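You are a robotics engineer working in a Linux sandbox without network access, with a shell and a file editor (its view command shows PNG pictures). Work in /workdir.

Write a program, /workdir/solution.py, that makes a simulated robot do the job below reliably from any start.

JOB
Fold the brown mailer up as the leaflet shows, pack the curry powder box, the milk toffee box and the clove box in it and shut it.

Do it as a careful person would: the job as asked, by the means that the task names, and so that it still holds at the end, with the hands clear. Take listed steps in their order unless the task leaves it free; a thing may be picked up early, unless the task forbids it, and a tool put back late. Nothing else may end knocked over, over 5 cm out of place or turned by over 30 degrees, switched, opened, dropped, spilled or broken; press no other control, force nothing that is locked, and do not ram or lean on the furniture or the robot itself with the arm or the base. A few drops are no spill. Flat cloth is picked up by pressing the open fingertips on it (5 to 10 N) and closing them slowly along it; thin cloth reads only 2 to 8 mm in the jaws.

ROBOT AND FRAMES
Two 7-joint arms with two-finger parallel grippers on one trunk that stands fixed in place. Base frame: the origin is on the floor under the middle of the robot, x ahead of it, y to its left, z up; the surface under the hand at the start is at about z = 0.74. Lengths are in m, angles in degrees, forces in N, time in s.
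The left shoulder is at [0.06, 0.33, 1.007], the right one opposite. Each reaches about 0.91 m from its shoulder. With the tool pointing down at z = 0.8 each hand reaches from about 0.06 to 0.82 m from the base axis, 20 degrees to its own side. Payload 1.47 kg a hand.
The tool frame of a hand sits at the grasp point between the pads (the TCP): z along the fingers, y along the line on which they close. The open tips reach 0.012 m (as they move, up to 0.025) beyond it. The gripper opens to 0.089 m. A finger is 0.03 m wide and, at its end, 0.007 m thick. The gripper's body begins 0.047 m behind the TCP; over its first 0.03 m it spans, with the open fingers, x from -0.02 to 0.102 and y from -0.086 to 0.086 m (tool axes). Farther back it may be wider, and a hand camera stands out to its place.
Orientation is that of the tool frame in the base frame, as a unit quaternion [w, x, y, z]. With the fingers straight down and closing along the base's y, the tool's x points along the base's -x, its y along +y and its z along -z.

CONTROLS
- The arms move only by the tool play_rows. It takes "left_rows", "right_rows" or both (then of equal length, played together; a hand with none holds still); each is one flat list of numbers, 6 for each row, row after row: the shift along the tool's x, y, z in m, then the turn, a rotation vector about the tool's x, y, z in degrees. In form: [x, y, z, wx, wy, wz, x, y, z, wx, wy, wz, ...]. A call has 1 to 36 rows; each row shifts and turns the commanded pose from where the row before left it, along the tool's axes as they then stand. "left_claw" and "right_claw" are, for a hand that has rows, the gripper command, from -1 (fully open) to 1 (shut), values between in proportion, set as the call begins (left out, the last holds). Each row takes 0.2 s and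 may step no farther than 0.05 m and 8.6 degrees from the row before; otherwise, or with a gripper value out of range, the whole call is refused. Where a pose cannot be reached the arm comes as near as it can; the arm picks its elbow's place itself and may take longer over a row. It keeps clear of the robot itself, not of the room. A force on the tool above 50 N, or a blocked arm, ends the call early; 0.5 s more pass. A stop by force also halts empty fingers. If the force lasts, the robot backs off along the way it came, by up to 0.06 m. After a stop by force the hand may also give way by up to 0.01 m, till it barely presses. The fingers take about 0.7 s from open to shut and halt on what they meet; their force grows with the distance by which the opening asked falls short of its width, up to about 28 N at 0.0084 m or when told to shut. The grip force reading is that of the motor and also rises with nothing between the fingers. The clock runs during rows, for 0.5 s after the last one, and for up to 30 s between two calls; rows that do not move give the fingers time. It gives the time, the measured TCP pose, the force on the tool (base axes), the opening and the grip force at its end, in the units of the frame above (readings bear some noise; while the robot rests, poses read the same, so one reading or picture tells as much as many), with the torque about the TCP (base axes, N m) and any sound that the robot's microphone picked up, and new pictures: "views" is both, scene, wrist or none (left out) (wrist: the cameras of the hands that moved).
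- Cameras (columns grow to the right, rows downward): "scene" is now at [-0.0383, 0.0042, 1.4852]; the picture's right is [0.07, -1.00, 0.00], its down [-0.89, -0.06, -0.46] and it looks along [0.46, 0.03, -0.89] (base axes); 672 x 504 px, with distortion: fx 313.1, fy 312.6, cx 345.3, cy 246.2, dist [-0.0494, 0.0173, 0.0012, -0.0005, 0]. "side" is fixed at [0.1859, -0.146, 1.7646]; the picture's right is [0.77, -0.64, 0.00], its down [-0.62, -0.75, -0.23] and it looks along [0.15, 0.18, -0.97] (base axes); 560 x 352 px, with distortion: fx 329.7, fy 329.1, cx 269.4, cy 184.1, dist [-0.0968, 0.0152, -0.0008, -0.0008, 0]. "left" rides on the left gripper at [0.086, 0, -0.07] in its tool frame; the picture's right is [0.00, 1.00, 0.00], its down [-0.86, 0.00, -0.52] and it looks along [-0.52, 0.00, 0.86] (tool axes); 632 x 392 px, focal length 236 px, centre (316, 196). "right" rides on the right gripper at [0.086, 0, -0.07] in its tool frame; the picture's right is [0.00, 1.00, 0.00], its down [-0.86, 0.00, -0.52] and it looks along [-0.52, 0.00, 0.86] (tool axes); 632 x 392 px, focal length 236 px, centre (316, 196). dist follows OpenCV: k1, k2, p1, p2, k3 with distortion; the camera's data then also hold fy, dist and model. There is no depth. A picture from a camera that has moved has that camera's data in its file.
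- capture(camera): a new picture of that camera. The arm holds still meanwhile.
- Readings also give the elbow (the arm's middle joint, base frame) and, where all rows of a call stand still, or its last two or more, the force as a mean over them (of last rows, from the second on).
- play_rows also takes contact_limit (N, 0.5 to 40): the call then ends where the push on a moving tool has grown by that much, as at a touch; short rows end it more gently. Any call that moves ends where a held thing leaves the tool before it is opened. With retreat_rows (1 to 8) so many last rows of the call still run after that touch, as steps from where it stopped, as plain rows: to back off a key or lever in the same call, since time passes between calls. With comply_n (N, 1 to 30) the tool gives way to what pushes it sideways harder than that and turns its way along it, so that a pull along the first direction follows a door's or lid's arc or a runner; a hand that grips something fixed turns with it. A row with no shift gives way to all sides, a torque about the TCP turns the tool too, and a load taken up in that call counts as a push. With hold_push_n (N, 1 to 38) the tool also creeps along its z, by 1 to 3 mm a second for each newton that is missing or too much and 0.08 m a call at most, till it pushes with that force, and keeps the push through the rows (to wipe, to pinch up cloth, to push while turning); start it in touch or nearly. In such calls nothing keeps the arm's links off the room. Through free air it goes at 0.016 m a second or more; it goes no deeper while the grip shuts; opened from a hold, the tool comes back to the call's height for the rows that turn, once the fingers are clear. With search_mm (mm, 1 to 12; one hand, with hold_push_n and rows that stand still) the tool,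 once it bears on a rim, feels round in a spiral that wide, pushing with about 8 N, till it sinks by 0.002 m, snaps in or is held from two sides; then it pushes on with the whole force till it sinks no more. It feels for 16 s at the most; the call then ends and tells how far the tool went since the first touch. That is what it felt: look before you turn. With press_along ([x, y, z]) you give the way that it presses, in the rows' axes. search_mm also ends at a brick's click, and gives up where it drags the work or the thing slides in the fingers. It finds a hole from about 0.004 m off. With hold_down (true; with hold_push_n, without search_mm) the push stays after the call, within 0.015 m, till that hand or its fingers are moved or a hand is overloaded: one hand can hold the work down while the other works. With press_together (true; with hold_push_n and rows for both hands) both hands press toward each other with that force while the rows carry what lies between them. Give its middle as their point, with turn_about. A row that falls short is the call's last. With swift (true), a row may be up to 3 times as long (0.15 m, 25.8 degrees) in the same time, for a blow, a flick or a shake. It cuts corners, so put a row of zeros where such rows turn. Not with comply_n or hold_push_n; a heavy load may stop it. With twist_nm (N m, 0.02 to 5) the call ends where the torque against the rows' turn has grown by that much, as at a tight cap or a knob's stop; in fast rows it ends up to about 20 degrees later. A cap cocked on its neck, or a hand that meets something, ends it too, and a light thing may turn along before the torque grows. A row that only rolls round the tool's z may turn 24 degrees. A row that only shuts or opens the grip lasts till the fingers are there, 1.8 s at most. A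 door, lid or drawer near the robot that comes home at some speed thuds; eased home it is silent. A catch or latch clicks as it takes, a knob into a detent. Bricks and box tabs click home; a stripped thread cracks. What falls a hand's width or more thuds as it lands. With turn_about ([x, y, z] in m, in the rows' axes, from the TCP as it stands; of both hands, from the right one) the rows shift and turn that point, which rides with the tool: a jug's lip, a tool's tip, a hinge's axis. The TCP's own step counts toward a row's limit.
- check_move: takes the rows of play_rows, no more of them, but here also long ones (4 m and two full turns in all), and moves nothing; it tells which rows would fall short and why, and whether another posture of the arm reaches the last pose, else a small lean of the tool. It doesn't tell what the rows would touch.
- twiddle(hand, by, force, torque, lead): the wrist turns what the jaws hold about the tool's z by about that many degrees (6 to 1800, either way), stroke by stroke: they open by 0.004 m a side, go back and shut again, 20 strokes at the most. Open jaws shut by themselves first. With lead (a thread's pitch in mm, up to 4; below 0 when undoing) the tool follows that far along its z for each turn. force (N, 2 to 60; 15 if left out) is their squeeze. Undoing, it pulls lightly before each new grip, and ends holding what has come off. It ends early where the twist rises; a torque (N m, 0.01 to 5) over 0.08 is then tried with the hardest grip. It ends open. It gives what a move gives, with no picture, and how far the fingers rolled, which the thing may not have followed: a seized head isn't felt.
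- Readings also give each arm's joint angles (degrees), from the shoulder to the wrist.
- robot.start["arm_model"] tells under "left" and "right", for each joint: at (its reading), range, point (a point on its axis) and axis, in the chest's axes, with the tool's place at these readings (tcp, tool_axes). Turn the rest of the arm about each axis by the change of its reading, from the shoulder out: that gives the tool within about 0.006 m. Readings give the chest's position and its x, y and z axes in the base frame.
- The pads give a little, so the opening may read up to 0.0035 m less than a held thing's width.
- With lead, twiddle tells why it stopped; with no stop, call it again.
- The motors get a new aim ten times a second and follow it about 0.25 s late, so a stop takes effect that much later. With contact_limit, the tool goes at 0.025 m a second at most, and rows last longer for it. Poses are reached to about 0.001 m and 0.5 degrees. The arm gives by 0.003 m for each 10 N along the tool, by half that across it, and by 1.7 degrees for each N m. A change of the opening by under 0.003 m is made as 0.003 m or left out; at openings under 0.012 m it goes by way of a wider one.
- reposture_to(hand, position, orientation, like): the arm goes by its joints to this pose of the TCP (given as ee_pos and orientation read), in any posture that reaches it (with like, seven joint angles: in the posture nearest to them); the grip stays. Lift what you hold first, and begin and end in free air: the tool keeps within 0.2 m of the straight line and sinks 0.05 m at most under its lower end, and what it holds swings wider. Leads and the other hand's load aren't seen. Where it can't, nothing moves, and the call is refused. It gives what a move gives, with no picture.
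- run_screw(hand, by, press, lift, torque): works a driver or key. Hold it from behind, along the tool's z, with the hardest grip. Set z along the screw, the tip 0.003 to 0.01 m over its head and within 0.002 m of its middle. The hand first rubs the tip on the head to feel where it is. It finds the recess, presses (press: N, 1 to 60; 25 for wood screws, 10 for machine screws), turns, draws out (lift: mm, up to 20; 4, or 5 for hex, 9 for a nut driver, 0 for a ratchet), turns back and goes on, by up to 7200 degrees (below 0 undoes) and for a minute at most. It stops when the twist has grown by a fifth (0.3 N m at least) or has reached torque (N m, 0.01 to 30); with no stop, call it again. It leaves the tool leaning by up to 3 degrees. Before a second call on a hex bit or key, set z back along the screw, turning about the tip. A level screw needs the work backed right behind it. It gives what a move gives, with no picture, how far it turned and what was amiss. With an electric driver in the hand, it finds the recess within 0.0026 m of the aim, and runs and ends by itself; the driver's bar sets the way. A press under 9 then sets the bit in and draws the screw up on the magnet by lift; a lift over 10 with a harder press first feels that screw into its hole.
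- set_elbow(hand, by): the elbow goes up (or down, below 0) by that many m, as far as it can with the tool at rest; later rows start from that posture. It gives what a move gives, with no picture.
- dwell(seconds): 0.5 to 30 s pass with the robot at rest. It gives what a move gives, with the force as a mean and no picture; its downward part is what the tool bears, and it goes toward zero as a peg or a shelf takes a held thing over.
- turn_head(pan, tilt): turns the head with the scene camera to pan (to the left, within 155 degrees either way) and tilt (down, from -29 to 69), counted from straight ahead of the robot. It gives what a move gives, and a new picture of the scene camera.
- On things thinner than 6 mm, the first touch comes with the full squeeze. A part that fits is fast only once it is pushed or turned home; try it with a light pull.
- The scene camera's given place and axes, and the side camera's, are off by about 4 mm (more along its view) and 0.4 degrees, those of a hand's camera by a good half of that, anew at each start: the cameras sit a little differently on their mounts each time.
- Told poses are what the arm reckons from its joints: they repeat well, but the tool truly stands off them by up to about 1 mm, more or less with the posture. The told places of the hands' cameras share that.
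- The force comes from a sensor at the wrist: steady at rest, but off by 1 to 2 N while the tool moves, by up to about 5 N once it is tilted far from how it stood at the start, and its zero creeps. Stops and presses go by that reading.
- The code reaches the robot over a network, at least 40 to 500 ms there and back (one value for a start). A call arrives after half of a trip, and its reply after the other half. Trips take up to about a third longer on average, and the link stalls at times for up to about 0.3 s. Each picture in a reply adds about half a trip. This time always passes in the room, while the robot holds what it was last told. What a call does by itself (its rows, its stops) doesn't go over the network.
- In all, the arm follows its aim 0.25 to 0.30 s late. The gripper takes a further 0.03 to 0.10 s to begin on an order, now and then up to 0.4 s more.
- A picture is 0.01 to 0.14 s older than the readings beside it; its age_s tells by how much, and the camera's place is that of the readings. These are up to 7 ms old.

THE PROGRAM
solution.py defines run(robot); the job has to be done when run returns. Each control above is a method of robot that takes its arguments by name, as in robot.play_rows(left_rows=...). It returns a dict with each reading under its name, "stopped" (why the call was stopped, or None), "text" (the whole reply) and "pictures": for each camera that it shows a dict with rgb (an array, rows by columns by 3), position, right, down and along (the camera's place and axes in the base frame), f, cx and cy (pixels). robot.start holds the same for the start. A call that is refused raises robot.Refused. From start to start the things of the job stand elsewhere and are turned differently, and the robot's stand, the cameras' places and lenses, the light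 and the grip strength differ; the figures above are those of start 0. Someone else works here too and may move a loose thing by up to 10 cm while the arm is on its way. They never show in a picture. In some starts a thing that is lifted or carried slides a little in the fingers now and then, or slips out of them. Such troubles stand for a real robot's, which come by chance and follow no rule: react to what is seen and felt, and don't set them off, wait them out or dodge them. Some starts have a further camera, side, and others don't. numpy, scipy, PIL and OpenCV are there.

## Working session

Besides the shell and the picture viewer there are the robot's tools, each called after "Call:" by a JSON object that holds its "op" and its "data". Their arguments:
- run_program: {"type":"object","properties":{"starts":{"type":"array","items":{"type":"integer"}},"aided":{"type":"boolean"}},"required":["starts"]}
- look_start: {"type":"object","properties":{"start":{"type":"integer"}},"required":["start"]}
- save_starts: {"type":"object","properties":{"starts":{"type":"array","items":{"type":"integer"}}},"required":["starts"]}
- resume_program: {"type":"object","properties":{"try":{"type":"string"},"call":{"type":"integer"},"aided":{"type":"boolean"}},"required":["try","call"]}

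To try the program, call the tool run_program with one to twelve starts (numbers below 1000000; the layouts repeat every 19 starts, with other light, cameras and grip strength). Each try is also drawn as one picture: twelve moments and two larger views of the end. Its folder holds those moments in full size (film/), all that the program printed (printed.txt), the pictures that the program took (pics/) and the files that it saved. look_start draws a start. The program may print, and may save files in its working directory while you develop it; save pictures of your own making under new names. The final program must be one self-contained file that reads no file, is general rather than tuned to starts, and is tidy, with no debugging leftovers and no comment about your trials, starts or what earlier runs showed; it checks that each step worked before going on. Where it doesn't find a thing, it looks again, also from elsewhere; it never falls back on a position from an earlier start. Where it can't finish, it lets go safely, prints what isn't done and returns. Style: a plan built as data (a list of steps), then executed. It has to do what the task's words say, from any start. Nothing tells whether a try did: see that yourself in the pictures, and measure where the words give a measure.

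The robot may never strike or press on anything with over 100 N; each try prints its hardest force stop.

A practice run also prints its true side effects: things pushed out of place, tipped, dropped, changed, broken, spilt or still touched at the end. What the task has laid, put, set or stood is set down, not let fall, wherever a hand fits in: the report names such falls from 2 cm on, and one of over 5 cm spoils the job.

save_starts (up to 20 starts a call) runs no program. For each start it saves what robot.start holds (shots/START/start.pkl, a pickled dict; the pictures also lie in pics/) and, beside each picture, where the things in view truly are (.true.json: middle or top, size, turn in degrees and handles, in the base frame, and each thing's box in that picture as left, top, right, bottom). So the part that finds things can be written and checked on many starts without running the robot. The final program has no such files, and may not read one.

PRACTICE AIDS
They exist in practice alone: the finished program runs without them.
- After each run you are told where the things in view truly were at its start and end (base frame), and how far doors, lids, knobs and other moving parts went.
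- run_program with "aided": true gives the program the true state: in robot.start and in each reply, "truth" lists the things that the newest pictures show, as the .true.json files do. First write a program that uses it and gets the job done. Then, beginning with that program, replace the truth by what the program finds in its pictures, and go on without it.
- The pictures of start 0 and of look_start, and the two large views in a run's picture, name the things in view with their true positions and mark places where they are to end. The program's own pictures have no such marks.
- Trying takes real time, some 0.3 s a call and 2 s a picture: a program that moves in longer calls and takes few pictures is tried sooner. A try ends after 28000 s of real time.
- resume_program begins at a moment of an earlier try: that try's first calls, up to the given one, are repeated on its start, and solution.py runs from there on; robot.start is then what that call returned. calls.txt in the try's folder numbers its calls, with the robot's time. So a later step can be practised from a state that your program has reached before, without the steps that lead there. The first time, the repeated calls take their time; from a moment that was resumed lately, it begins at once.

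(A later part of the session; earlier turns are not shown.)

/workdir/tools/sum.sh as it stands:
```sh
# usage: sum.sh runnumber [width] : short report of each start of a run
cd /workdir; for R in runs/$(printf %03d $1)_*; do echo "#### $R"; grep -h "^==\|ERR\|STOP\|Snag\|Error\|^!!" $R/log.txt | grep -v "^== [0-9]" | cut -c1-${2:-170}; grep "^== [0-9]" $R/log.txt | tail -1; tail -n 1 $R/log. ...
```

Call:
{"op": "run_program", "data": {"starts": [1,2,3,4,7,9,13,14], "aided": true}}

```text
start 1: the program ran to its end; ended at 603 s after 316 calls; force stops 0; side effects: none; picture: runs/051_start1/film.png
truly, at the start (base frame, m): brown mailer middle [0.395, 0.163, 0.741], turned -125.0 degrees; curry powder box middle [0.577, -0.196, 0.75], turned -175.0 degrees; brown mailer inside top [0.398, 0.161, 0.743], turned -125.0 degrees; milk toffee box middle [0.464, -0.135, 0.749], turned 69.0 degrees; clove box middle [0.366, -0.2, 0.749], turned 35.0 degrees; cup lid middle [0.567, -0.35, 0.746], turned 90.0 degrees; cup lid middle [0.485, -0.372, 0.746], turned 90.0 degrees; brown mailer right lid wing middle [0.477, -0.023, 0.741], turned to 0.0 degrees (shut 90.0, open 0.0); cup lid middle [0.481, -0.454, 0.746], turned 90.0 degrees; brown mailer back wall middle [0.467, 0.113, 0.741], turned to -0.0 degrees (shut 90.0, open 0.0); brown mailer left outer wall middle [0.467, 0.267, 0.741], turned to -0.0 degrees (shut 90.0, open 0.0); brown mailer left back ear middle [0.532, 0.211, 0.741], turned to 0.0 degrees (shut 90.0, open 0.0); brown mailer front wall middle [0.324, 0.212, 0.741], turned to 0.0 degrees (shut 90.0, open 0.0); brown mailer left wall top middle [0.486, 0.295, 0.741], turned to 0.0 degrees (shut 90.0, open 0.0); brown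 mailer left front ear middle [0.391, 0.308, 0.741], turned to -0.0 degrees (shut 90.0, open 0.0); brown mailer tuck flap middle [0.604, 0.019, 0.741], turned to -0.0 degrees (shut 90.0, open 0.0)
truly, at the end (base frame, m): brown mailer middle [0.294, 0.181, 0.795], turned -132.0 degrees; curry powder box middle [0.577, -0.196, 0.75], turned -175.0 degrees; brown mailer inside top [0.296, 0.18, 0.792], turned -132.0 degrees; milk toffee box middle [0.464, -0.135, 0.749], turned 69.0 degrees; clove box middle [0.366, -0.2, 0.749], turned 35.0 degrees; brown mailer left front ear middle [0.373, 0.241, 0.84], turned to 79.3 degrees (shut 90.0, open 0.0); brown mailer front wall middle [0.301, 0.176, 0.863], turned to 81.5 degrees (shut 90.0, open 0.0); brown mailer left outer wall middle [0.379, 0.275, 0.795], turned to 0.5 degrees (shut 90.0, open 0.0); brown mailer left wall top middle [0.402, 0.3, 0.795], turned to 0.0 degrees (shut 90.0, open 0.0); brown mailer left inner wall middle [0.424, 0.325, 0.795], turned to -0.0 degrees (shut 90.0, open 0.0); brown mailer right front ear middle [0.244, 0.097, 0.84], turned to 80.9 degrees (shut 90.0, open 0.0); brown mailer left back ear middle [0.396, 0.223, 0.766], turned to 75.3 degrees (shut 90.0, open 0.0); brown mailer right inner wall middle [0.166, 0.036, 0.796], turned to -0.0 degrees (shut 90.0, open 0.0); brown mailer right wall top middle [0.188, 0.062, 0.796], turned to 1.0 degrees (shut 90.0, open 0.0); brown mailer right outer wall middle [0.21, 0.087, 0.795], turned to 0.8 degrees (shut 90.0, open 0.0); brown mailer left lid wing middle [0.466, 0.171, 0.742], turned to 0.2 degrees (shut 90.0, open 0.0)
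truly, parts that move: brown mailer right lid wing turns from 90 (shut) to 0 (open) degrees: 0 at the start, -12.4 to 2.6 on the way, -0 at the end; brown mailer back wall turns from 90 (shut) to 0 (open) degrees: -0 at the start, -0.1 to 143.9 on the way, 71 at the end; brown mailer left outer wall turns from 90 (shut) to 0 (open) degrees: -0 at the start, -0 to 0.6 on the way, 0.5 at the end; brown mailer left back ear turns from 90 (shut) to 0 (open) degrees: 0 at the start, -16.7 to 129.9 on the way, 75.3 at the end; brown mailer front wall turns from 90 (shut) to 0 (open) degrees: 0 at the start, 0 to 141.4 on the way, 81.5 at the end; brown mailer left wall top turns from 90 (shut) to 0 (open) degrees: 0 at the start, 0 to 0 on the way, 0 at the end; brown mailer left front ear turns from 90 (shut) to 0 (open) degrees: -0 at the start, -13.6 to 136.4 on the way, 79.3 at the end; brown mailer tuck flap turns from 90 (shut) to 0 (open) degrees: -0 at the start, -0.1 to 4.9 on the way, 0.9 at the end

start 2: the program ran to its end; ended at 112 s after 61 calls; force stops 0; side effects: none; picture: runs/051_start2/film.png
truly, at the start (base frame, m): brown mailer middle [0.31, 0.188, 0.741], turned -72.0 degrees; curry powder box middle [0.281, -0.125, 0.75], turned -23.0 degrees; brown mailer inside top [0.314, 0.189, 0.743], turned -72.0 degrees; milk toffee box middle [0.381, -0.119, 0.749], turned -111.0 degrees; clove box middle [0.472, -0.105, 0.749], turned 95.0 degrees; cup lid middle [0.567, -0.3, 0.746], turned 90.0 degrees; brown mailer tuck flap middle [0.551, 0.268, 0.741], turned to -0.0 degrees (shut 90.0, open 0.0); cup lid middle [0.485, -0.322, 0.746], turned 90.0 degrees; brown mailer lid middle [0.473, 0.243, 0.741], turned to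 -0.0 degrees (shut 90.0, open 0.0); cup lid middle [0.481, -0.404, 0.746], turned 90.0 degrees; brown mailer left lid wing middle [0.44, 0.344, 0.741], turned to 0.0 degrees (shut 90.0, open 0.0); box cover middle [0.65, -0.452, 0.767], turned 90.0 degrees; brown mailer right lid wing middle [0.508, 0.141, 0.741], turned to 0.0 degrees (shut 90.0, open 0.0); brown mailer back wall middle [0.392, 0.216, 0.741], turned to -0.0 degrees (shut 90.0, open 0.0); press spindle middle [0.495, 0.505, 0.789], turned 0.0 degrees; cup lid middle [0.485, -0.485, 0.746], turned 90.0 degrees
truly, at the end (base frame, m): brown mailer middle [0.31, 0.188, 0.741], turned -72.0 degrees; curry powder box middle [0.281, -0.125, 0.75], turned -23.0 degrees; brown mailer inside top [0.314, 0.19, 0.743], turned -72.0 degrees; milk toffee box middle [0.381, -0.119, 0.749], turned -111.0 degrees; clove box middle [0.472, -0.105, 0.749], turned 95.0 degrees; brown mailer left wall top middle [0.259, 0.34, 0.742], turned to -0.0 degrees (shut 90.0, open 0.0); brown mailer right wall top middle [0.361, 0.036, 0.742], turned to -0.0 degrees (shut 90.0, open 0.0); brown mailer left outer wall middle [0.27, 0.308, 0.742], turned to 0.0 degrees (shut 90.0, open 0.0); brown mailer right outer wall middle [0.35, 0.068, 0.742], turned to 0.0 degrees (shut 90.0, open 0.0); brown mailer left inner wall middle [0.249, 0.372, 0.742], turned to -0.0 degrees (shut 90.0, open 0.0); brown mailer right inner wall middle [0.371, 0.005, 0.742], turned to -0.0 degrees (shut 90.0, open 0.0); brown mailer left front ear middle [0.192, 0.272, 0.742], turned to 0.0 degrees (shut 90.0, open 0.0); brown mailer right front ear middle [0.266, 0.05, 0.742], turned to 0.0 degrees (shut 90.0, open 0.0); brown mailer left back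 ear middle [0.354, 0.327, 0.742], turned to 0.0 degrees (shut 90.0, open 0.0); brown mailer right back ear middle [0.428, 0.104, 0.742], turned to 0.0 degrees (shut 90.0, open 0.0); brown mailer front wall middle [0.228, 0.161, 0.742], turned to 0.1 degrees (shut 90.0, open 0.0)
truly, parts that move: brown mailer tuck flap turns from 90 (shut) to 0 (open) degrees: -0 at the start, -0 to -0 on the way, -0 at the end; brown mailer lid turns from 90 (shut) to 0 (open) degrees: -0 at the start, -0 to -0 on the way, 0 at the end; brown mailer left lid wing turns from 90 (shut) to 0 (open) degrees: 0 at the start, 0 to 0 on the way, 0 at the end; brown mailer right lid wing turns from 90 (shut) to 0 (open) degrees: 0 at the start, 0 to 0 on the way, 0 at the end; brown mailer back wall turns from 90 (shut) to 0 (open) degrees: -0 at the start, -0 to -0 on the way, -0 at the end; brown mailer left inner wall turns from 90 (shut) to 0 (open) degrees: 0 at the start, 0 to 0 on the way, -0 at the end; brown mailer right inner wall turns from 90 (shut) to 0 (open) degrees: 0 at the start, 0 to 0 on the way, -0 at the end; brown mailer left wall top turns from 90 (shut) to 0 (open) degrees: 0 at the start, 0 to 0 on the way, -0 at the end

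start 3: the program ran to its end; ended at 596 s after 223 calls; force stops 0; side effects: none; picture: runs/051_start3/film.png
truly, at the start (base frame, m): brown mailer middle [0.341, 0.214, 0.741], turned -70.0 degrees; curry powder box middle [0.281, -0.033, 0.75], turned -108.0 degrees; brown mailer inside top [0.345, 0.215, 0.743], turned -70.0 degrees; milk toffee box middle [0.473, -0.087, 0.749], turned 85.0 degrees; clove box middle [0.355, -0.175, 0.749], turned 33.0 degrees; brown mailer right inner wall middle [0.407, 0.032, 0.741], turned to 0.0 degrees (shut 90.0, open 0.0); brown mailer back wall middle [0.423, 0.243, 0.741], turned to -0.0 degrees (shut 90.0, open 0.0); brown mailer right wall top middle [0.396, 0.063, 0.741], turned to 0.0 degrees (shut 90.0, open 0.0); brown mailer right back ear middle [0.462, 0.132, 0.741], turned to 0.0 degrees (shut 90.0, open 0.0); cup lid middle [0.485, -0.322, 0.746], turned 90.0 degrees; brown mailer lid middle [0.504, 0.272, 0.741], turned to -0.0 degrees (shut 90.0, open 0.0); brown mailer right outer wall middle [0.384, 0.095, 0.741], turned to -0.0 degrees (shut 90.0, open 0.0); cup lid middle [0.567, -0.3, 0.746], turned 90.0 degrees; brown mailer right lid wing middle [0.54, 0.172, 0.741], turned to 0.0 degrees (shut 90.0, open 0.0); brown mailer left back ear middle [0.382, 0.353, 0.741], turned to 0.0 degrees (shut 90.0, open 0.0); brown mailer front wall middle [0.26, 0.185, 0.741], turned to 0.0 degrees (shut 90.0, open 0.0)
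truly, at the end (base frame, m): brown mailer middle [0.33, 0.254, 0.741], turned -78.0 degrees; curry powder box middle [0.281, -0.033, 0.75], turned -108.0 degrees; brown mailer inside top [0.334, 0.254, 0.743], turned -78.0 degrees; milk toffee box middle [0.473, -0.087, 0.749], turned 85.0 degrees; clove box middle [0.355, -0.175, 0.749], turned 33.0 degrees; brown mailer right lid wing middle [0.446, 0.169, 0.851], turned to -1.9 degrees (shut 90.0, open 0.0); brown mailer left lid wing middle [0.401, 0.378, 0.851], turned to 0.0 degrees (shut 90.0, open 0.0); brown mailer right front ear middle [0.315, 0.152, 0.774], turned to 81.4 degrees (shut 90.0, open 0.0); brown mailer left front ear middle [0.244, 0.355, 0.77], turned to -5.8 degrees (shut 90.0, open 0.0); brown mailer right back ear middle [0.393, 0.167, 0.777], turned to 77.7 degrees (shut 90.0, open 0.0); brown mailer left back ear middle [0.352, 0.358, 0.777], turned to 77.0 degrees (shut 90.0, open 0.0); brown mailer tuck flap middle [0.449, 0.279, 0.928], turned to 1.1 degrees (shut 90.0, open 0.0); brown mailer lid middle [0.423, 0.273, 0.851], turned to 0.4 degrees (shut 90.0, open 0.0); brown mailer left wall top middle [0.297, 0.41, 0.742], turned to -0.0 degrees (shut 90.0, open 0.0); brown mailer left outer wall middle [0.304, 0.377, 0.742], turned to 0.0 degrees (shut 90.0, open 0.0); brown mailer right wall top middle [0.364, 0.097, 0.742], turned to 0.9 degrees (shut 90.0, open 0.0)
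truly, parts that move: brown mailer right inner wall turns from 90 (shut) to 0 (open) degrees: 0 at the start, 0 to 0 on the way, -0 at the end; brown mailer back wall turns from 90 (shut) to 0 (open) degrees: -0 at the start, -0.1 to 141.7 on the way, 70.5 at the end; brown mailer right wall top turns from 90 (shut) to 0 (open) degrees: 0 at the start, 0 to 1.8 on the way, 0.9 at the end; brown mailer right back ear turns from 90 (shut) to 0 (open) degrees: 0 at the start, -10.7 to 133.4 on the way, 77.7 at the end; brown mailer lid turns from 90 (shut) to 0 (open) degrees: -0 at the start, -3.5 to 14.4 on the way, 0.4 at the end; brown mailer right outer wall turns from 90 (shut) to 0 (open) degrees: -0 at the start, -0.2 to 0.8 on the way, 0 at the end; brown mailer right lid wing turns from 90 (shut) to 0 (open) degrees: 0 at the start, -6.4 to 0 on the way, -1.9 at the end; brown mailer left back ear turns from 90 (shut) to 0 (open) degrees: 0 at the start, -10.7 to 132.4 on the way, 77 at the end

start 4: the program ran to its end; ended at 483 s after 179 calls; force stops 0; side effects: none; picture: runs/051_start4/film.png
truly, at the start (base frame, m): brown mailer middle [0.438, 0.212, 0.741], turned -113.0 degrees; curry powder box middle [0.377, -0.115, 0.75], turned -113.0 degrees; brown mailer inside top [0.442, 0.21, 0.743], turned -113.0 degrees; milk toffee box middle [0.469, -0.125, 0.749], turned -71.0 degrees; clove box middle [0.556, -0.093, 0.749], turned 137.0 degrees; brown mailer front wall middle [0.358, 0.245, 0.741], turned to 0.0 degrees (shut 90.0, open 0.0); brown mailer back wall middle [0.518, 0.178, 0.741], turned to -0.0 degrees (shut 90.0, open 0.0); brown mailer right front ear middle [0.314, 0.136, 0.741], turned to -0.0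 degrees (shut 90.0, open 0.0); brown mailer left front ear middle [0.404, 0.353, 0.741], turned to -0.0 degrees (shut 90.0, open 0.0); brown mailer right outer wall middle [0.389, 0.095, 0.741], turned to -0.0 degrees (shut 90.0, open 0.0); brown mailer left outer wall middle [0.487, 0.329, 0.741], turned to -0.0 degrees (shut 90.0, open 0.0); brown mailer right wall top middle [0.376, 0.064, 0.741], turned to 0.0 degrees (shut 90.0, open 0.0); brown mailer left wall top middle [0.5, 0.36, 0.741], turned to 0.0 degrees (shut 90.0, open 0.0); brown mailer right back ear middle [0.472, 0.07, 0.741], turned to 0.0 degrees (shut 90.0, open 0.0); brown mailer left back ear middle [0.562, 0.287, 0.741], turned to 0.0 degrees (shut 90.0, open 0.0); brown mailer right inner wall middle [0.363, 0.033, 0.741], turned to 0.0 degrees (shut 90.0, open 0.0)
truly, at the end (base frame, m): brown mailer middle [0.372, 0.18, 0.749], turned -84.0 degrees; curry powder box middle [0.377, -0.115, 0.75], turned -113.0 degrees; brown mailer inside top [0.376, 0.18, 0.75], turned -84.0 degrees; milk toffee box middle [0.469, -0.125, 0.749], turned -71.0 degrees; clove box middle [0.556, -0.093, 0.749], turned 137.0 degrees; brown mailer left front ear middle [0.303, 0.291, 0.785], turned to -0.9 degrees (shut 90.0, open 0.0); brown mailer right front ear middle [0.328, 0.057, 0.785], turned to -0.9 degrees (shut 90.0, open 0.0); brown mailer left wall top middle [0.355, 0.339, 0.749], turned to -0.0 degrees (shut 90.0, open 0.0); brown mailer right wall top middle [0.389, 0.021, 0.749], turned to 1.2 degrees (shut 90.0, open 0.0); brown mailer left outer wall middle [0.358, 0.306, 0.749], turned to 0.0 degrees (shut 90.0, open 0.0); brown mailer right outer wall middle [0.385, 0.054, 0.749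], turned to -0.0 degrees (shut 90.0, open 0.0); brown mailer left inner wall middle [0.351, 0.373, 0.749], turned to -0.0 degrees (shut 90.0, open 0.0); brown mailer right inner wall middle [0.393, -0.012, 0.75], turned to -0.0 degrees (shut 90.0, open 0.0); brown mailer front wall middle [0.316, 0.174, 0.786], turned to 82.7 degrees (shut 90.0, open 0.0); brown mailer left back ear middle [0.444, 0.306, 0.742], turned to 0.0 degrees (shut 90.0, open 0.0); brown mailer right back ear middle [0.469, 0.072, 0.742], turned to 0.1 degrees (shut 90.0, open 0.0)
truly, parts that move: brown mailer front wall turns from 90 (shut) to 0 (open) degrees: 0 at the start, 0 to 141.3 on the way, 82.7 at the end; brown mailer back wall turns from 90 (shut) to 0 (open) degrees: -0 at the start, -0.1 to 19.6 on the way, 7.2 at the end; brown mailer right front ear turns from 90 (shut) to 0 (open) degrees: -0 at the start, -13.3 to -0 on the way, -0.9 at the end; brown mailer left front ear turns from 90 (shut) to 0 (open) degrees: -0 at the start, -13.3 to -0 on the way, -0.9 at the end; brown mailer right outer wall turns from 90 (shut) to 0 (open) degrees: -0 at the start, -0.2 to 0.5 on the way, -0 at the end; brown mailer left outer wall turns from 90 (shut) to 0 (open) degrees: -0 at the start, -0 to 0.7 on the way, 0 at the end; brown mailer right wall top turns from 90 (shut) to 0 (open) degrees: 0 at the start, 0 to 1.8 on the way, 1.2 at the end; brown mailer left wall top turns from 90 (shut) to 0 (open) degrees: 0 at the start, 0 to 0 on the way, -0 at the end

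start 7: the program ran to its end; ended at 484 s after 193 calls; force stops 0; side effects: none; picture: runs/051_start7/film.png
truly, at the start (base frame, m): brown mailer middle [0.323, 0.092, 0.741], turned -88.0 degrees; curry powder box middle [0.294, -0.196, 0.75], turned -86.0 degrees; brown mailer inside top [0.327, 0.092, 0.743], turned -88.0 degrees; milk toffee box middle [0.381, -0.247, 0.749], turned 159.0 degrees; clove box middle [0.592, -0.241, 0.749], turned 134.0 degrees; brown mailer back wall middle [0.41, 0.095, 0.741], turned to -0.0 degrees (shut 90.0, open 0.0); brown mailer lid middle [0.495, 0.098, 0.741], turned to -0.0 degrees (shut 90.0, open 0.0); brown mailer left lid wing middle [0.492, 0.205, 0.741], turned to 0.0 degrees (shut 90.0, open 0.0); brown mailer left back ear middle [0.404, 0.212, 0.741], turned to 0.0 degrees (shut 90.0, open 0.0); brown mailer tuck flap middle [0.577, 0.101, 0.741], turned to -0.0 degrees (shut 90.0, open 0.0); brown mailer right lid wing middle [0.5, -0.009, 0.741], turned to 0.0 degrees (shut 90.0, open 0.0); brown mailer right back ear middle [0.413, -0.023, 0.741], turned to 0.0 degrees (shut 90.0, open 0.0); brown mailer left outer wall middle [0.318, 0.218, 0.741], turned to -0.0 degrees (shut 90.0, open 0.0); brown mailer right outer wall middle [0.328, -0.035, 0.741], turned to -0.0 degrees (shut 90.0, open 0.0); brown mailer left wall top middle [0.317, 0.252, 0.741], turned to 0.0 degrees (shut 90.0, open 0.0); brown mailer front wall middle [0.236, 0.088, 0.741], turned to -0.0 degrees (shut 90.0, open 0.0)
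truly, at the end (base frame, m): brown mailer middle [0.34, 0.158, 0.741], turned -86.0 degrees; curry powder box middle [0.294, -0.196, 0.75], turned -86.0 degrees; brown mailer inside top [0.344, 0.158, 0.743], turned -86.0 degrees; milk toffee box middle [0.381, -0.247, 0.749], turned 159.0 degrees; clove box middle [0.592, -0.241, 0.749], turned 134.0 degrees; brown mailer right front ear middle [0.305, 0.059, 0.777], turned to 81.5 degrees (shut 90.0, open 0.0); brown mailer right lid wing middle [0.474, 0.06, 0.835], turned to -6.5 degrees (shut 90.0, open 0.0); brown mailer left lid wing middle [0.457, 0.273, 0.836], turned to 0.0 degrees (shut 90.0, open 0.0); brown mailer left front ear middle [0.264, 0.27, 0.768], turned to -5.3 degrees (shut 90.0, open 0.0); brown mailer right back ear middle [0.406, 0.053, 0.776], turned to 49.1 degrees (shut 90.0, open 0.0); brown mailer right wall top middle [0.351, -0.002, 0.742], turned to 1.0 degrees (shut 90.0, open 0.0); brown mailer right outer wall middle [0.349, 0.031, 0.742], turned to 0.0 degrees (shut 90.0, open 0.0); brown mailer left wall top middle [0.329, 0.318, 0.742], turned to -0.0 degrees (shut 90.0, open 0.0); brown mailer left back ear middle [0.406, 0.28, 0.765], turned to 0.1 degrees (shut 90.0, open 0.0); brown mailer left outer wall middle [0.332, 0.284, 0.742], turned to 0.1 degrees (shut 90.0, open 0.0); brown mailer right inner wall middle [0.354, -0.036, 0.742], turned to -0.0 degrees (shut 90.0, open 0.0)
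truly, parts that move: brown mailer back wall turns from 90 (shut) to 0 (open) degrees: -0 at the start, -0.1 to 129.3 on the way, 54.4 at the end; brown mailer lid turns from 90 (shut) to 0 (open) degrees: -0 at the start, -10.9 to 15.9 on the way, 0.1 at the end; brown mailer left lid wing turns from 90 (shut) to 0 (open) degrees: 0 at the start, 0 to 0.1 on the way, 0 at the end; brown mailer left back ear turns from 90 (shut) to 0 (open) degrees: 0 at the start, 0 to 0.1 on the way, 0.1 at the end; brown mailer tuck flap turns from 90 (shut) to 0 (open) degrees: -0 at the start, -0 to 5 on the way, 1.2 at the end; brown mailer right lid wing turns from 90 (shut) to 0 (open) degrees: 0 at the start, -18.6 to 0 on the way, -6.5 at the end; brown mailer right back ear turns from 90 (shut) to 0 (open) degrees: 0 at the start, 0 to 125.2 on the way, 49.1 at the end; brown mailer left outer wall turns from 90 (shut) to 0 (open) degrees: -0 at the start, -0 to 0.7 on the way, 0.1 at the end

start 9: the program ran to its end; ended at 1605 s after 701 calls; force stops 0; side effects: none; picture: runs/051_start9/film.png
truly, at the start (base frame, m): brown mailer middle [0.337, 0.163, 0.741], turned -98.0 degrees; curry powder box middle [0.524, -0.062, 0.75], turned 18.0 degrees; brown mailer inside top [0.341, 0.162, 0.743], turned -98.0 degrees; milk toffee box middle [0.406, -0.136, 0.749], turned 9.0 degrees; clove box middle [0.547, -0.166, 0.749], turned -154.0 degrees; brown mailer back wall middle [0.423, 0.151, 0.741], turned to -0.0 degrees (shut 90.0, open 0.0); brown mailer left back ear middle [0.438, 0.267, 0.741], turned to 0.0 degrees (shut 90.0, open 0.0); brown mailer lid middle [0.508, 0.139, 0.741], turned to -0.0 degrees (shut 90.0, open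 0.0); brown mailer left lid wing middle [0.523, 0.245, 0.741], turned to 0.0 degrees (shut 90.0, open 0.0); brown mailer left outer wall middle [0.354, 0.288, 0.741], turned to -0.0 degrees (shut 90.0, open 0.0); brown mailer right inner wall middle [0.311, -0.029, 0.741], turned to 0.0 degrees (shut 90.0, open 0.0); brown mailer right back ear middle [0.406, 0.035, 0.741], turned to 0.0 degrees (shut 90.0, open 0.0); brown mailer right lid wing middle [0.494, 0.033, 0.741], turned to 0.0 degrees (shut 90.0, open 0.0); cup lid middle [0.485, -0.322, 0.746], turned 90.0 degrees; brown mailer right wall top middle [0.315, 0.004, 0.741], turned to 0.0 degrees (shut 90.0, open 0.0); brown mailer left wall top middle [0.358, 0.321, 0.741], turned to 0.0 degrees (shut 90.0, open 0.0)
truly, at the end (base frame, m): brown mailer middle [0.304, 0.157, 0.741], turned -88.0 degrees; curry powder box middle [0.304, 0.211, 0.753], turned 7.0 degrees; brown mailer inside top [0.308, 0.157, 0.743], turned -88.0 degrees; milk toffee box middle [0.308, 0.105, 0.752], turned 2.0 degrees; clove box middle [0.304, 0.158, 0.752], turned 2.0 degrees; brown mailer left lid wing middle [0.321, 0.245, 0.851], turned to 82.1 degrees (shut 90.0, open 0.0); brown mailer right lid wing middle [0.326, 0.071, 0.851], turned to 82.5 degrees (shut 90.0, open 0.0); brown mailer tuck flap middle [0.305, 0.157, 0.911], turned to 71.9 degrees (shut 90.0, open 0.0); brown mailer left wall top middle [0.301, 0.25, 0.803], turned to 86.6 degrees (shut 90.0, open 0.0); brown mailer right wall top middle [0.306, 0.065, 0.803], turned to 84.6 degrees (shut 90.0, open 0.0); brown mailer lid middle [0.345, 0.159, 0.856], turned to 13.0 degrees (shut 90.0, open 0.0); brown mailer left outer wall middle [0.301,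 0.253, 0.772], turned to 89.6 degrees (shut 90.0, open 0.0); brown mailer left inner wall middle [0.301, 0.246, 0.773], turned to 92.7 degrees (shut 90.0, open 0.0); brown mailer left back ear middle [0.332, 0.251, 0.77], turned to 89.5 degrees (shut 90.0, open 0.0); brown mailer right back ear middle [0.337, 0.066, 0.77], turned to 89.5 degrees (shut 90.0, open 0.0); brown mailer right outer wall middle [0.306, 0.061, 0.772], turned to 89.6 degrees (shut 90.0, open 0.0)
truly, parts that move: brown mailer back wall turns from 90 (shut) to 0 (open) degrees: -0 at the start, -0.1 to 144 on the way, 91.2 at the end; brown mailer left back ear turns from 90 (shut) to 0 (open) degrees: 0 at the start, -16.9 to 130.1 on the way, 89.5 at the end; brown mailer lid turns from 90 (shut) to 0 (open) degrees: -0 at the start, -1.1 to 27.5 on the way, 13 at the end; brown mailer left lid wing turns from 90 (shut) to 0 (open) degrees: 0 at the start, -0.1 to 140.3 on the way, 82.1 at the end; brown mailer left outer wall turns from 90 (shut) to 0 (open) degrees: -0 at the start, -0 to 90.4 on the way, 89.6 at the end; brown mailer right inner wall turns from 90 (shut) to 0 (open) degrees: 0 at the start, -0.1 to 109 on the way, 94.7 at the end; brown mailer right back ear turns from 90 (shut) to 0 (open) degrees: 0 at the start, -16.9 to 132.4 on the way, 89.5 at the end; brown mailer right lid wing turns from 90 (shut) to 0 (open) degrees: 0 at the start, 0 to 141.2 on the way, 82.5 at the end

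start 13: the program ran to its end; ended at 961 s after 443 calls; force stops 3, the hardest at 50 N; side effects: gift toffee was dropped, not set down; milk toffee box was let fall 8 cm into its place; picture: runs/051_start13/film.png
truly, at the start (base frame, m): brown mailer middle [0.424, 0.164, 0.741], turned -80.0 degrees; curry powder box middle [0.578, -0.007, 0.75], turned 5.0 degrees; brown mailer inside top [0.428, 0.165, 0.743], turned -80.0 degrees; milk toffee box middle [0.361, -0.134, 0.749], turned 53.0 degrees; clove box middle [0.615, -0.179, 0.749], turned 134.0 degrees; brown mailer left outer wall middle [0.402, 0.288, 0.741], turned to -0.0 degrees (shut 90.0, open 0.0); brown mailer left front ear middle [0.319, 0.264, 0.741], turned to -0.0 degrees (shut 90.0, open 0.0); brown mailer front wall middle [0.339, 0.148, 0.741], turned to 0.0 degrees (shut 90.0, open 0.0); brown mailer left wall top middle [0.395, 0.322, 0.741], turned to 0.0 degrees (shut 90.0, open 0.0); brown mailer left back ear middle [0.487, 0.295, 0.741], turned to 0.0 degrees (shut 90.0, open 0.0); brown mailer back wall middle [0.51, 0.18, 0.741], turned to -0.0 degrees (shut 90.0, open 0.0); brown mailer left inner wall middle [0.389, 0.354, 0.741], turned to 0.0 degrees (shut 90.0, open 0.0); brown mailer right inner wall middle [0.459, -0.027, 0.741], turned to 0.0 degrees (shut 90.0, open 0.0); brown mailer right wall top middle [0.453, 0.006, 0.741], turned to 0.0 degrees (shut 90.0, open 0.0); brown mailer right outer wall middle [0.447, 0.04, 0.741], turned to -0.0 degrees (shut 90.0, open 0.0); brown mailer left lid wing middle [0.575, 0.3, 0.741], turned to 0.0 degrees (shut 90.0, open 0.0)
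truly, at the end (base frame, m): brown mailer middle [0.358, 0.356, 0.741], turned -127.0 degrees; curry powder box middle [0.401, 0.393, 0.753], turned -37.0 degrees; brown mailer inside top [0.361, 0.354, 0.743], turned -127.0 degrees; milk toffee box middle [0.339, 0.176, 0.749], turned 154.0 degrees; clove box middle [0.615, -0.179, 0.749], turned 134.0 degrees; brown mailer tuck flap middle [0.371, 0.347, 0.931], turned to 24.8 degrees (shut 90.0, open 0.0); brown mailer lid middle [0.393, 0.33, 0.856], turned to 11.6 degrees (shut 90.0, open 0.0); brown mailer left lid wing middle [0.457, 0.415, 0.857], turned to 0.0 degrees (shut 90.0, open 0.0); brown mailer right lid wing middle [0.328, 0.245, 0.857], turned to 0.1 degrees (shut 90.0, open 0.0); brown mailer left wall top middle [0.414, 0.43, 0.803], turned to 89.7 degrees (shut 90.0, open 0.0); brown mailer back wall middle [0.403, 0.323, 0.772], turned to 90.7 degrees (shut 90.0, open 0.0); brown mailer right wall top middle [0.302, 0.282, 0.803], turned to 82.3 degrees (shut 90.0, open 0.0); brown mailer left back ear middle [0.439, 0.412, 0.77], turned to 89.5 degrees (shut 90.0, open 0.0); brown mailer left inner wall middle [0.411, 0.427, 0.773], turned to 89.6 degrees (shut 90.0, open 0.0); brown mailer left outer wall middle [0.416, 0.433, 0.772], turned to 89.5 degrees (shut 90.0, open 0.0); brown mailer front wall middle [0.313, 0.391, 0.772], turned to 89.5 degrees (shut 90.0, open 0.0)
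truly, parts that move: brown mailer left outer wall turns from 90 (shut) to 0 (open) degrees: -0 at the start, -0 to 90.4 on the way, 89.5 at the end; brown mailer left front ear turns from 90 (shut) to 0 (open) degrees: -0 at the start, -18 to 137 on the way, 89.5 at the end; brown mailer front wall turns from 90 (shut) to 0 (open) degrees: 0 at the start, 0 to 142.9 on the way, 89.5 at the end; brown mailer left wall top turns from 90 (shut) to 0 (open) degrees: 0 at the start, 0 to 98.3 on the way, 89.7 at the end; brown mailer left back ear turns from 90 (shut) to 0 (open) degrees: 0 at the start, -20.1 to 133.1 on the way, 89.5 at the end; brown mailer back wall turns from 90 (shut) to 0 (open) degrees: -0 at the start, -0.1 to 145.3 on the way, 90.7 at the end; brown mailer left inner wall turns from 90 (shut) to 0 (open) degrees: 0 at the start, 0 to 99.2 on the way, 89.6 at the end; brown mailer right inner wall turns from 90 (shut) to 0 (open) degrees: 0 at the start, 0 to 109.1 on the way, 96.9 at the end

start 14: the program ran to its end; ended at 701 s after 285 calls; force stops 0; side effects: none; picture: runs/051_start14/film.png
truly, at the start (base frame, m): brown mailer middle [0.416, 0.275, 0.741], turned -85.0 degrees; curry powder box middle [0.339, -0.041, 0.75], turned 134.0 degrees; brown mailer inside top [0.42, 0.275, 0.743], turned -85.0 degrees; milk toffee box middle [0.583, 0.002, 0.749], turned 22.0 degrees; clove box middle [0.463, -0.034, 0.749], turned -103.0 degrees; brown mailer left outer wall middle [0.406, 0.401, 0.741], turned to -0.0 degrees (shut 90.0, open 0.0); brown mailer back wall middle [0.503, 0.282, 0.741], turned to -0.0 degrees (shut 90.0, open 0.0); brown mailer left back ear middle [0.492, 0.399, 0.741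], turned to 0.0 degrees (shut 90.0, open 0.0); brown mailer front wall middle [0.329, 0.268, 0.741], turned to 0.0 degrees (shut 90.0, open 0.0); brown mailer left wall top middle [0.403, 0.435, 0.741], turned to 0.0 degrees (shut 90.0, open 0.0); brown mailer left front ear middle [0.321, 0.385, 0.741], turned to -0.0 degrees (shut 90.0, open 0.0); brown mailer left inner wall middle [0.401, 0.468, 0.741], turned to 0.0 degrees (shut 90.0, open 0.0); brown mailer right inner wall middle [0.431, 0.082, 0.741], turned to 0.0 degrees (shut 90.0, open 0.0); brown mailer lid middle [0.588, 0.289, 0.741], turned to -0.0 degrees (shut 90.0, open 0.0); brown mailer left lid wing middle [0.58, 0.395, 0.741], turned to 0.0 degrees (shut 90.0, open 0.0); brown mailer right outer wall middle [0.426, 0.149, 0.741], turned to -0.0 degrees (shut 90.0, open 0.0)
truly, at the end (base frame, m): brown mailer middle [0.367, 0.236, 0.741], turned -82.0 degrees; curry powder box middle [0.34, -0.042, 0.75], turned 134.0 degrees; brown mailer inside top [0.371, 0.236, 0.743], turned -82.0 degrees; milk toffee box middle [0.583, 0.002, 0.749], turned 22.0 degrees; clove box middle [0.463, -0.034, 0.749], turned -103.0 degrees; brown mailer right front ear middle [0.338, 0.134, 0.777], turned to 79.2 degrees (shut 90.0, open 0.0); brown mailer right lid wing middle [0.486, 0.145, 0.817], turned to -0.1 degrees (shut 90.0, open 0.0); brown mailer tuck flap middle [0.458, 0.249, 0.897], turned to 1.3 degrees (shut 90.0, open 0.0); brown mailer right wall top middle [0.389, 0.077, 0.742], turned to 0.9 degrees (shut 90.0, open 0.0); brown mailer right outer wall middle [0.384, 0.111, 0.742], turned to 0.0 degrees (shut 90.0, open 0.0); brown mailer right inner wall middle [0.394, 0.044, 0.743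], turned to 1.0 degrees (shut 90.0, open 0.0); brown mailer right back ear middle [0.466, 0.131, 0.751], turned to -1.5 degrees (shut 90.0, open 0.0); brown mailer lid middle [0.471, 0.251, 0.817], turned to 79.0 degrees (shut 90.0, open 0.0); brown mailer front wall middle [0.301, 0.227, 0.77], turned to 70.7 degrees (shut 90.0, open 0.0); brown mailer back wall middle [0.451, 0.248, 0.752], turned to 19.9 degrees (shut 90.0, open 0.0); brown mailer left lid wing middle [0.456, 0.356, 0.817], turned to -0.1 degrees (shut 90.0, open 0.0)
truly, parts that move: brown mailer left outer wall turns from 90 (shut) to 0 (open) degrees: -0 at the start, -0 to 1.4 on the way, 0.1 at the end; brown mailer back wall turns from 90 (shut) to 0 (open) degrees: -0 at the start, -0.2 to 142.2 on the way, 19.9 at the end; brown mailer left back ear turns from 90 (shut) to 0 (open) degrees: 0 at the start, -12.6 to 0.1 on the way, -0.2 at the end; brown mailer front wall turns from 90 (shut) to 0 (open) degrees: 0 at the start, 0 to 140.6 on the way, 70.7 at the end; brown mailer left wall top turns from 90 (shut) to 0 (open) degrees: 0 at the start, 0 to 0 on the way, -0 at the end; brown mailer left front ear turns from 90 (shut) to 0 (open) degrees: -0 at the start, -11.9 to -0 on the way, -0.8 at the end; brown mailer left inner wall turns from 90 (shut) to 0 (open) degrees: 0 at the start, 0 to 0 on the way, -0 at the end; brown mailer right inner wall turns from 90 (shut) to 0 (open) degrees: 0 at the start, 0 to 1.2 on the way, 1 at the end
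```

```bash
cd /workdir; sh tools/sum.sh 51 190
```

```text
#### runs/051_start1
135 perch (24) r[-20.8 -150.5 199. ] F[-0.1 -0.7 0.3] g0.0 ERR[-1 0 -1 -76 0 0] J[-6 64 106 110 119 -94 -175]  
139 ears_in r[-22.8 -173. 161.7] F[-0.1 -0.3 0.4] g88.8 ERR[-25 -14 -1 -76 0 0] J[-14 40 88 116 137 -69 -94]  
!! checking after: fold the right ears in: the right hand did not get where it was sent @ 139 ears_in:1455 go:442 play:556
147 perch r[-21.1 -149.1 216.5] F[0.1 -0.7 0.4] g0.0 ERR[-1 1 16 -78 0 0] J[-6 62 106 107 122 -95 -175]  
161 perch r[-22.1 -150.4 198.8] F[0.2 -0.6 0.1] g0.0 ERR[-2 0 -1 -75 0 0] J[-6 65 106 111 119 -95 -175]  
186 perch r[-20.3 -150. 199.3] F[0.3 -0.8 -0.1] g0.0 ERR[0 0 -1 -45 0 0] J[-6 65 105 109 119 -95 -175]  
187 perch r[-20.5 -149.9 199.4] F[0.2 -0.8 0.2] g0.0 ERR[0 0 -1 -76 0 0] J[-6 65 105 109 119 -95 -176]  
193 grip_front_wall r[75.5 -84.6 78.7] F[-0.2 -0.6 0.2] g34.0 ERR[124 -58 -1 -76 -9 9] J[8 51 67 98 118 -66 -92]  
!! making room to fold and lock the left wall: the right hand did not get where it was sent @ 193 make_room:972 grip_front_wall:990 go:442 play:556
201 perch r[-21.1 -150.4 221.7] F[0.1 -0.6 0.2] g0.0 ERR[-1 0 22 -79 0 0] J[-6 60 106 107 123 -95 -175]  
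203 perch r[-22. -150.8 220.5] F[0.1 -0.8 0.3] g0.0 ERR[-2 -1 -50 -78 0 0] J[-6 60 106 107 122 -94 -176]  
205 stand_aside l[-21. 162.3 211.8] F[-0. 0.1 0.6] ERR[1 -106 -108 0 0 0] J[34 -39 -19 148 -12 70 -157] r[-22. -151.7 220.5] F[0.3 -0.6 0.2] ERR[-42 122 -100 -78 0 0] J[-7 60 106 107 123 -94
210 perch r[104.8 -119.1 221.3] F[0.6 -0.4 0. ] g0.0 ERR[113 -62 21 -78 0 0] J[-6 60 106 108 123 -94 -176]  
!! fold and lock the left wall: the mailer does not look as it should @ 213 fold_left_wall:1181 look:762
219 let_go r[104.4 -120.4 225.8] F[0.3 -0.4 0.1] ERR[-1 -1 -65 0 0 0] J[-7 60 107 108 123 -94 -176]  
221 perch r[-20.6 -151. 222.7] F[0.4 -0.2 0.1] g0.0 ERR[-1 0 23 -58 0 0] J[13 60 107 108 123 -95 -175]  
225 stand_aside l[-40.1 155.7 275.8] F[0.1 0.1 -0.2] ERR[76 -128 -44 0 0 0] J[36 -32 -19 132 -10 78 -158] r[-19.8 -152.1 222.7] F[0.5 -0.2 0.3] ERR[-118 171 -97 -58 0 0] J[13 60 107 109 123 
!! checking after: fold and lock the left wall: the mailer is not to be seen @ 230 side_wall_locked:1469 look:761 search:729
233 let_go r[-20.4 -153. 227.1] F[0.6 -0.3 0.2] ERR[-1 0 -66 0 0 0] J[13 60 107 108 123 -95 -175]  
235 perch r[-20.7 -153.6 233.3] F[0.6 -0.3 0.4] g0.0 ERR[-3 -3 33 -58 0 -1] J[12 60 108 108 124 -95 -175]  
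237 perch r[-20.7 -153.6 233.3] F[0.3 -0.5 0.4] g0.0 ERR[-3 -3 -37 -58 0 -1] J[12 60 108 108 124 -95 -175]  
239 stand_aside l[-40.3 156.3 214.8] F[0. 0.4 -0.2] ERR[76 -128 -105 0 0 0] J[35 -31 -20 142 -11 68 -158] r[-20.5 -154.9 233.2] F[0.4 -0.4 0.2] ERR[-120 170 -87 -58 0 -1] J[12 60 108 108 124
!! making room to fold and lock the left wall: the mailer is not to be seen @ 244 make_room:963 look:761 search:729
250 let_go r[-20.1 -155.9 237.4] F[0.3 -0.2 0.3] ERR[0 0 -66 0 -1 0] J[12 59 108 108 124 -96 -175]  
252 perch r[-22.1 -156.6 242.8] F[0.2 -0.4 0.2] g0.0 ERR[-6 -4 43 -58 -1 -1] J[12 58 108 108 125 -95 -175]  
254 perch r[-22. -156.7 242.8] F[0.3 -0.3 0.3] g0.0 ERR[-6 -4 -27 -58 -1 -1] J[12 58 108 108 125 -95 -175]  
256 stand_aside l[-40.3 155.6 214.9] F[-0.1 0.2 0.2] ERR[76 -128 -105 0 0 0] J[35 -31 -20 142 -11 68 -158] r[-21.5 -158.1 242.9] F[0.3 -0.2 0.5] ERR[-123 168 -77 -58 -1 -1] J[12 58 109 108 1
!! fold and lock the left wall: the mailer is not to be seen @ 261 fold_left_wall:1181 look:761 search:729
266 perch r[-20.8 -157.3 241.9] F[0.3 -0.3 0.4] g0.0 ERR[-6 -5 42 -58 -1 -1] J[12 58 109 108 125 -95 -176]  
270 stand_aside l[-40.8 155.7 275.2] F[0.1 0.5 0.3] ERR[75 -128 -45 0 0 0] J[36 -32 -19 132 -10 78 -158] r[-20.2 -158. 242. ] F[0.3 -0.2 0.2] ERR[-122 167 -78 -58 -1 -1] J[11 58 109 108 125 
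!! checking after: fold and lock the left wall: the mailer is not to be seen @ 275 side_wall_locked:1469 look:761 search:729
276 perch r[-20.4 -158. 242. ] F[0.2 -0.2 0.4] g0.0 ERR[-6 -6 42 -58 -1 -1] J[11 58 109 108 125 -95 -176]  
279 perch r[-21. -158.8 241.1] F[0.5 -0.2 0.2] g0.0 ERR[-7 -6 -29 -58 -1 -1] J[11 58 109 108 125 -94 -175]  
281 stand_aside l[-40.4 156.6 215.1] F[-0.1 0.4 -0.2] ERR[76 -127 -105 0 0 0] J[35 -31 -20 142 -11 68 -158] r[-20. -159.6 241.1] F[0.4 -0.3 0.3] ERR[-123 165 -79 -57 -1 -1] J[11 58 109 109 1
!! making room to fold and lock the left wall: the mailer is not to be seen @ 286 make_room:963 look:761 search:729
291 perch r[-20.9 -158.8 240.7] F[0.6 -0.2 0.4] g0.0 ERR[-7 -6 41 -57 -1 -1] J[11 58 109 108 125 -94 -176]  
293 perch r[-20.8 -158.8 240.8] F[0.5 -0.2 0.4] g0.0 ERR[-7 -7 -29 -57 -1 -1] J[11 58 109 108 125 -94 -176]  
295 stand_aside l[-40.8 156.2 214.6] F[-0.1 0.1 -0.1] ERR[76 -127 -105 0 0 0] J[35 -31 -20 142 -11 68 -158] r[-20. -159.5 241.1] F[0.4 -0.2 0.7] ERR[-123 166 -79 -57 -1 -1] J[11 58 109 109 1
!! fold and lock the left wall: the mailer is not to be seen @ 300 fold_left_wall:1181 look:761 search:729
305 perch r[-20. -159.2 239.9] F[0.5 -0.2 0.5] g0.0 ERR[-6 -7 40 -57 -1 -1] J[11 58 109 109 125 -94 -176]  
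309 stand_aside l[-40.9 155.7 275.6] F[0.2 0.3 0. ] ERR[75 -128 -44 0 0 0] J[36 -32 -18 132 -10 78 -158] r[-19.3 -160.2 240.1] F[0.4 -0.4 0.5] ERR[-123 165 -80 -57 -1 -1] J[11 58 109 109 125
!! checking after: fold and lock the left wall: the mailer is not to be seen @ 314 side_wall_locked:1469 look:761 search:729
316 perch r[-19.8 -160. 240.1] F[0.6 -0.2 0.5] g0.0 ERR[-7 -8 40 -57 -1 -1] J[11 58 109 109 125 -94 -176]  
== GAVE UP F=82 lBE=75 lFE=79 rFE=81
== 5 fold and lock the left wall n 191 t 461
== GAVE UP F=82 lBE=75 lFE=79 rFE=81
#### runs/051_start13
!! pack the milk toffee box: stopped in row 2 (right hand): the force on the tool changed by as much as was asked; the commanded pose now lies on the row's line, as far alon @ 346 pack:1307 
350 perch l[-19. 149.6 226.6] F[-0.5 -0.6 1.3] g0.0 STOP stopped in row 3 (left hand): the force on the tool passed its limit at 50 N (the readings 
!! letting go: stopped in row 3 (left hand): the force on the tool passed its limit at 50 N (the readings are from after the stop); the commanded pose is now the measured on @ 350 let_go:715
358 perch l[-19.1 150.7 226.6] F[-0.2 -0.8 1.6] g0.0 STOP stopped in row 4 (left hand): the force on the tool passed its limit at 50 N (the readings 
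!! letting go: stopped in row 4 (left hand): the force on the tool passed its limit at 50 N (the readings are from after the stop); the commanded pose is now the measured on @ 358 let_go:715
366 perch l[-18.9 149.6 226.6] F[-0.2 -1.2 1.6] g0.0 STOP stopped in row 4 (left hand): the force on the tool passed its limit at 50 N (the readings 
!! letting go: stopped in row 4 (left hand): the force on the tool passed its limit at 50 N (the readings are from after the stop); the commanded pose is now the measured on @ 366 let_go:715
!! checking after: pack the milk toffee box: the mailer is not to be seen @ 375 box_inside:1478 look:761 search:729
!! making room to pack the milk toffee box: the mailer is not to be seen @ 386 make_room:963 look:761 search:729
!! pack the milk toffee box: the mailer is not to be seen @ 397 pack:1291 pick_up:1261 seek_box:792 look:761
!! checking after: pack the milk toffee box: the mailer is not to be seen @ 408 box_inside:1478 look:761 search:729
!! making room to pack the milk toffee box: the mailer is not to be seen @ 419 make_room:963 look:761 search:729
!! pack the milk toffee box: the mailer is not to be seen @ 430 pack:1291 pick_up:1261 seek_box:792 look:761
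!! checking after: pack the milk toffee box: the mailer is not to be seen @ 441 box_inside:1478 look:761 search:729
== GAVE UP B=91 F=90 lBE=90 lI=90 lO=90 lTop=90 Lid=12 rTop=82 T=25
== 8 pack the milk toffee box n 329 t 781
== GAVE UP B=91 F=90 lBE=90 lI=90 lO=90 lTop=90 Lid=12 rTop=82 T=25
#### runs/051_start14
46 raise_front_wall (25) r[-22.6 -39.5 35.7] F[-6.9 -0.5 4.7] ERR[0 2 7 0 0 -1] J[47 48 17 76 -15 57 -118]  
98 raise_back_wall l[126.3 -34.6 48. ] F[0.4 -0.4 -0.3] ERR[-4 0 -7 0 0 0] J[29 10 -13 133 6 43 12] (29)  
140 raise_back_wall l[127. -35. 48.2] F[0.3 -0.7 -0.9] ERR[-3 0 -7 0 1 0] J[48 10 -34 134 11 44 10] (28)  
!! fold the right ears in: the mailer does not look as it should @ 204 fold_ears:1080 confirm:766 spied:1635 locate:744
== GAVE UP B=20 F=71 Lid=79 rBE=-2 rFE=79 T=1
== 3 fold the right ears in n 195 t 512
== GAVE UP B=20 F=71 Lid=79 rBE=-2 rFE=79 T=1
#### runs/051_start2
27 push_onto_table r[-143. -0.2 4.1] F[0.2 -0.5 -0.2] ERR[-29 -10 3 0 0 0] J[29 34 48 123 -39 40 -95]  
!! raise the front wall: the right hand did not get where it was sent @ 27 raise_front_wall:924 push_onto_table:916 go:442 play:556
38 push_onto_table r[-142.5 -0.3 3.8] F[-0.1 -0.4 -0.2] ERR[-29 -10 3 0 0 0] J[27 35 50 123 -42 41 -93]  
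!! raise the front wall: the right hand did not get where it was sent @ 38 raise_front_wall:924 push_onto_table:916 go:442 play:556
52 push_onto_table r[-142.5 -0.6 3.7] F[-0. -0.1 -0.1] ERR[-29 -10 3 0 0 0] J[22 39 56 122 -48 45 -90]  
!! raise the front wall: the right hand did not get where it was sent @ 52 raise_front_wall:924 push_onto_table:916 go:442 play:556
== GAVE UP 
== 1 raise the front wall n 21 t 43
== GAVE UP 
#### runs/051_start3
160 fold_ear l[-90.3 148.2 30.7] F[0.1 0.5 0.2] ERR[-3 23 22 0 0 0] J[13 -116 -88 181 -79 112 -105] (24)  
!! fold the left ears in: the left hand did not get where it was sent @ 160 fold_ears:1083 fold_ear:1065 go:442 play:556
167 let_go r[-12. -60.8 62.5] F[0.1 -0.3 0.1] ERR[-2 -4 -10 0 1 0] J[44 26 19 113 -8 30 144]  
185 fold_ear l[-92.2 150.1 29.6] F[0.6 0.8 0.1] ERR[-5 24 21 0 0 0] J[12 -113 -87 181 -78 109 -107] (24)  
!! fold the left ears in: the left hand did not get where it was sent @ 185 fold_ears:1083 fold_ear:1065 go:442 play:556
192 let_go r[-12.9 -59.2 62.1] F[0. 0. -0.3] ERR[-2 -2 -11 0 0 0] J[40 27 22 113 -10 31 146]  
210 fold_ear l[-92.3 149.3 29.6] F[0.1 0.8 0.3] ERR[-5 23 21 0 0 0] J[12 -114 -87 181 -79 110 -107] (25)  
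!! fold the left ears in: the left hand did not get where it was sent @ 210 fold_ears:1083 fold_ear:1065 go:442 play:556
217 let_go r[-12. -60. 62.2] F[0.2 -0.2 0.2] ERR[-1 -3 -10 0 1 0] J[37 27 26 112 -14 31 149]  
== GAVE UP lBE=77 lFE=-6 rBE=78 rFE=81 rW=-2 T=1
== 4 fold the left ears in n 141 t 388
== GAVE UP lBE=77 lFE=-6 rBE=78 rFE=81 rW=-2 T=1
#### runs/051_start4
53 raise_front_wall (25) r[-22.7 -39.2 35.5] F[-6.2 -0.4 6. ] ERR[1 2 7 0 0 0] J[86 49 -43 86 37 59 -124]  
147 raise_back_wall l[126. -35.3 48.8] F[-0.4 0. -0.1] ERR[-4 -1 -6 0 0 0] J[69 29 -51 118 31 53 2] (29)  
!! raise the back wall: the card's edge was not felt @ 168 raise_back_wall:1014 pry:890
== GAVE UP F=83 rTop=1
== 2 raise the back wall n 59 t 146
== GAVE UP F=83 rTop=1
#### runs/051_start7
105 raise_back_wall l[125.5 -33.7 49.5] F[-0.2 0.2 -0.1] ERR[-4 1 -6 0 1 0] J[-31 22 57 128 -22 47 42] (31)  
== GAVE UP lFE=-5 rBE=49 rFE=82 rW=-6
== 3 fold the right ears in n 110 t 280
== GAVE UP lFE=-5 rBE=49 rFE=82 rW=-6
#### runs/051_start9
!! pack the curry powder box: stopped in row 5 (right hand): the held thing left the tool; the commanded pose is now the measured one @ 415 pack:1306 go:442 play:549
610 shut_lid l[-63.1 -8.2 69.6] F[-2.7 -0.1 2.1] r[21.6 6.6 89.7] F[4.3 -1.4 6.8] ERR[5 0 5 0 -1 0] J[-90 -35 132 103 58 61 10]  
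613 shut_lid l[-107.5 110.6 156.1] F[-0.5 0.2 0.6] ERR[9 -32 -26 0 -2 1] J[48 -91 -41 172 -32 84 -133]  
!! shut the lid: the left hand did not get where it was sent @ 613 shut_lid:1424 go:442 play:556
!! checking after: shut the lid: the mailer is not to be seen @ 631 lid_shut:1499 look:761 search:729
!! making room to shut the lid: the mailer is not to be seen @ 642 make_room:963 look:761 search:729
!! shut the lid: the mailer is not to be seen @ 653 shut_lid:1403 look:761 search:729
!! checking after: shut the lid: the mailer is not to be seen @ 665 lid_shut:1499 look:761 search:729
!! making room to shut the lid: the mailer is not to be seen @ 676 make_room:963 look:761 search:729
!! shut the lid: the mailer is not to be seen @ 687 shut_lid:1403 look:761 search:729
!! checking after: shut the lid: the mailer is not to be seen @ 699 lid_shut:1499 look:761 search:729
== GAVE UP lBE=90 lI=93 lW=82 lO=90 lTop=87 Lid=13 rBE=90 rW=82 rO=90 rTop=85 T=72
== 13 shut the lid n 599 t 1427
== GAVE UP lBE=90 lI=93 lW=82 lO=90 lTop=87 Lid=13 rBE=90 rW=82 rO=90 rTop=85 T=72
```

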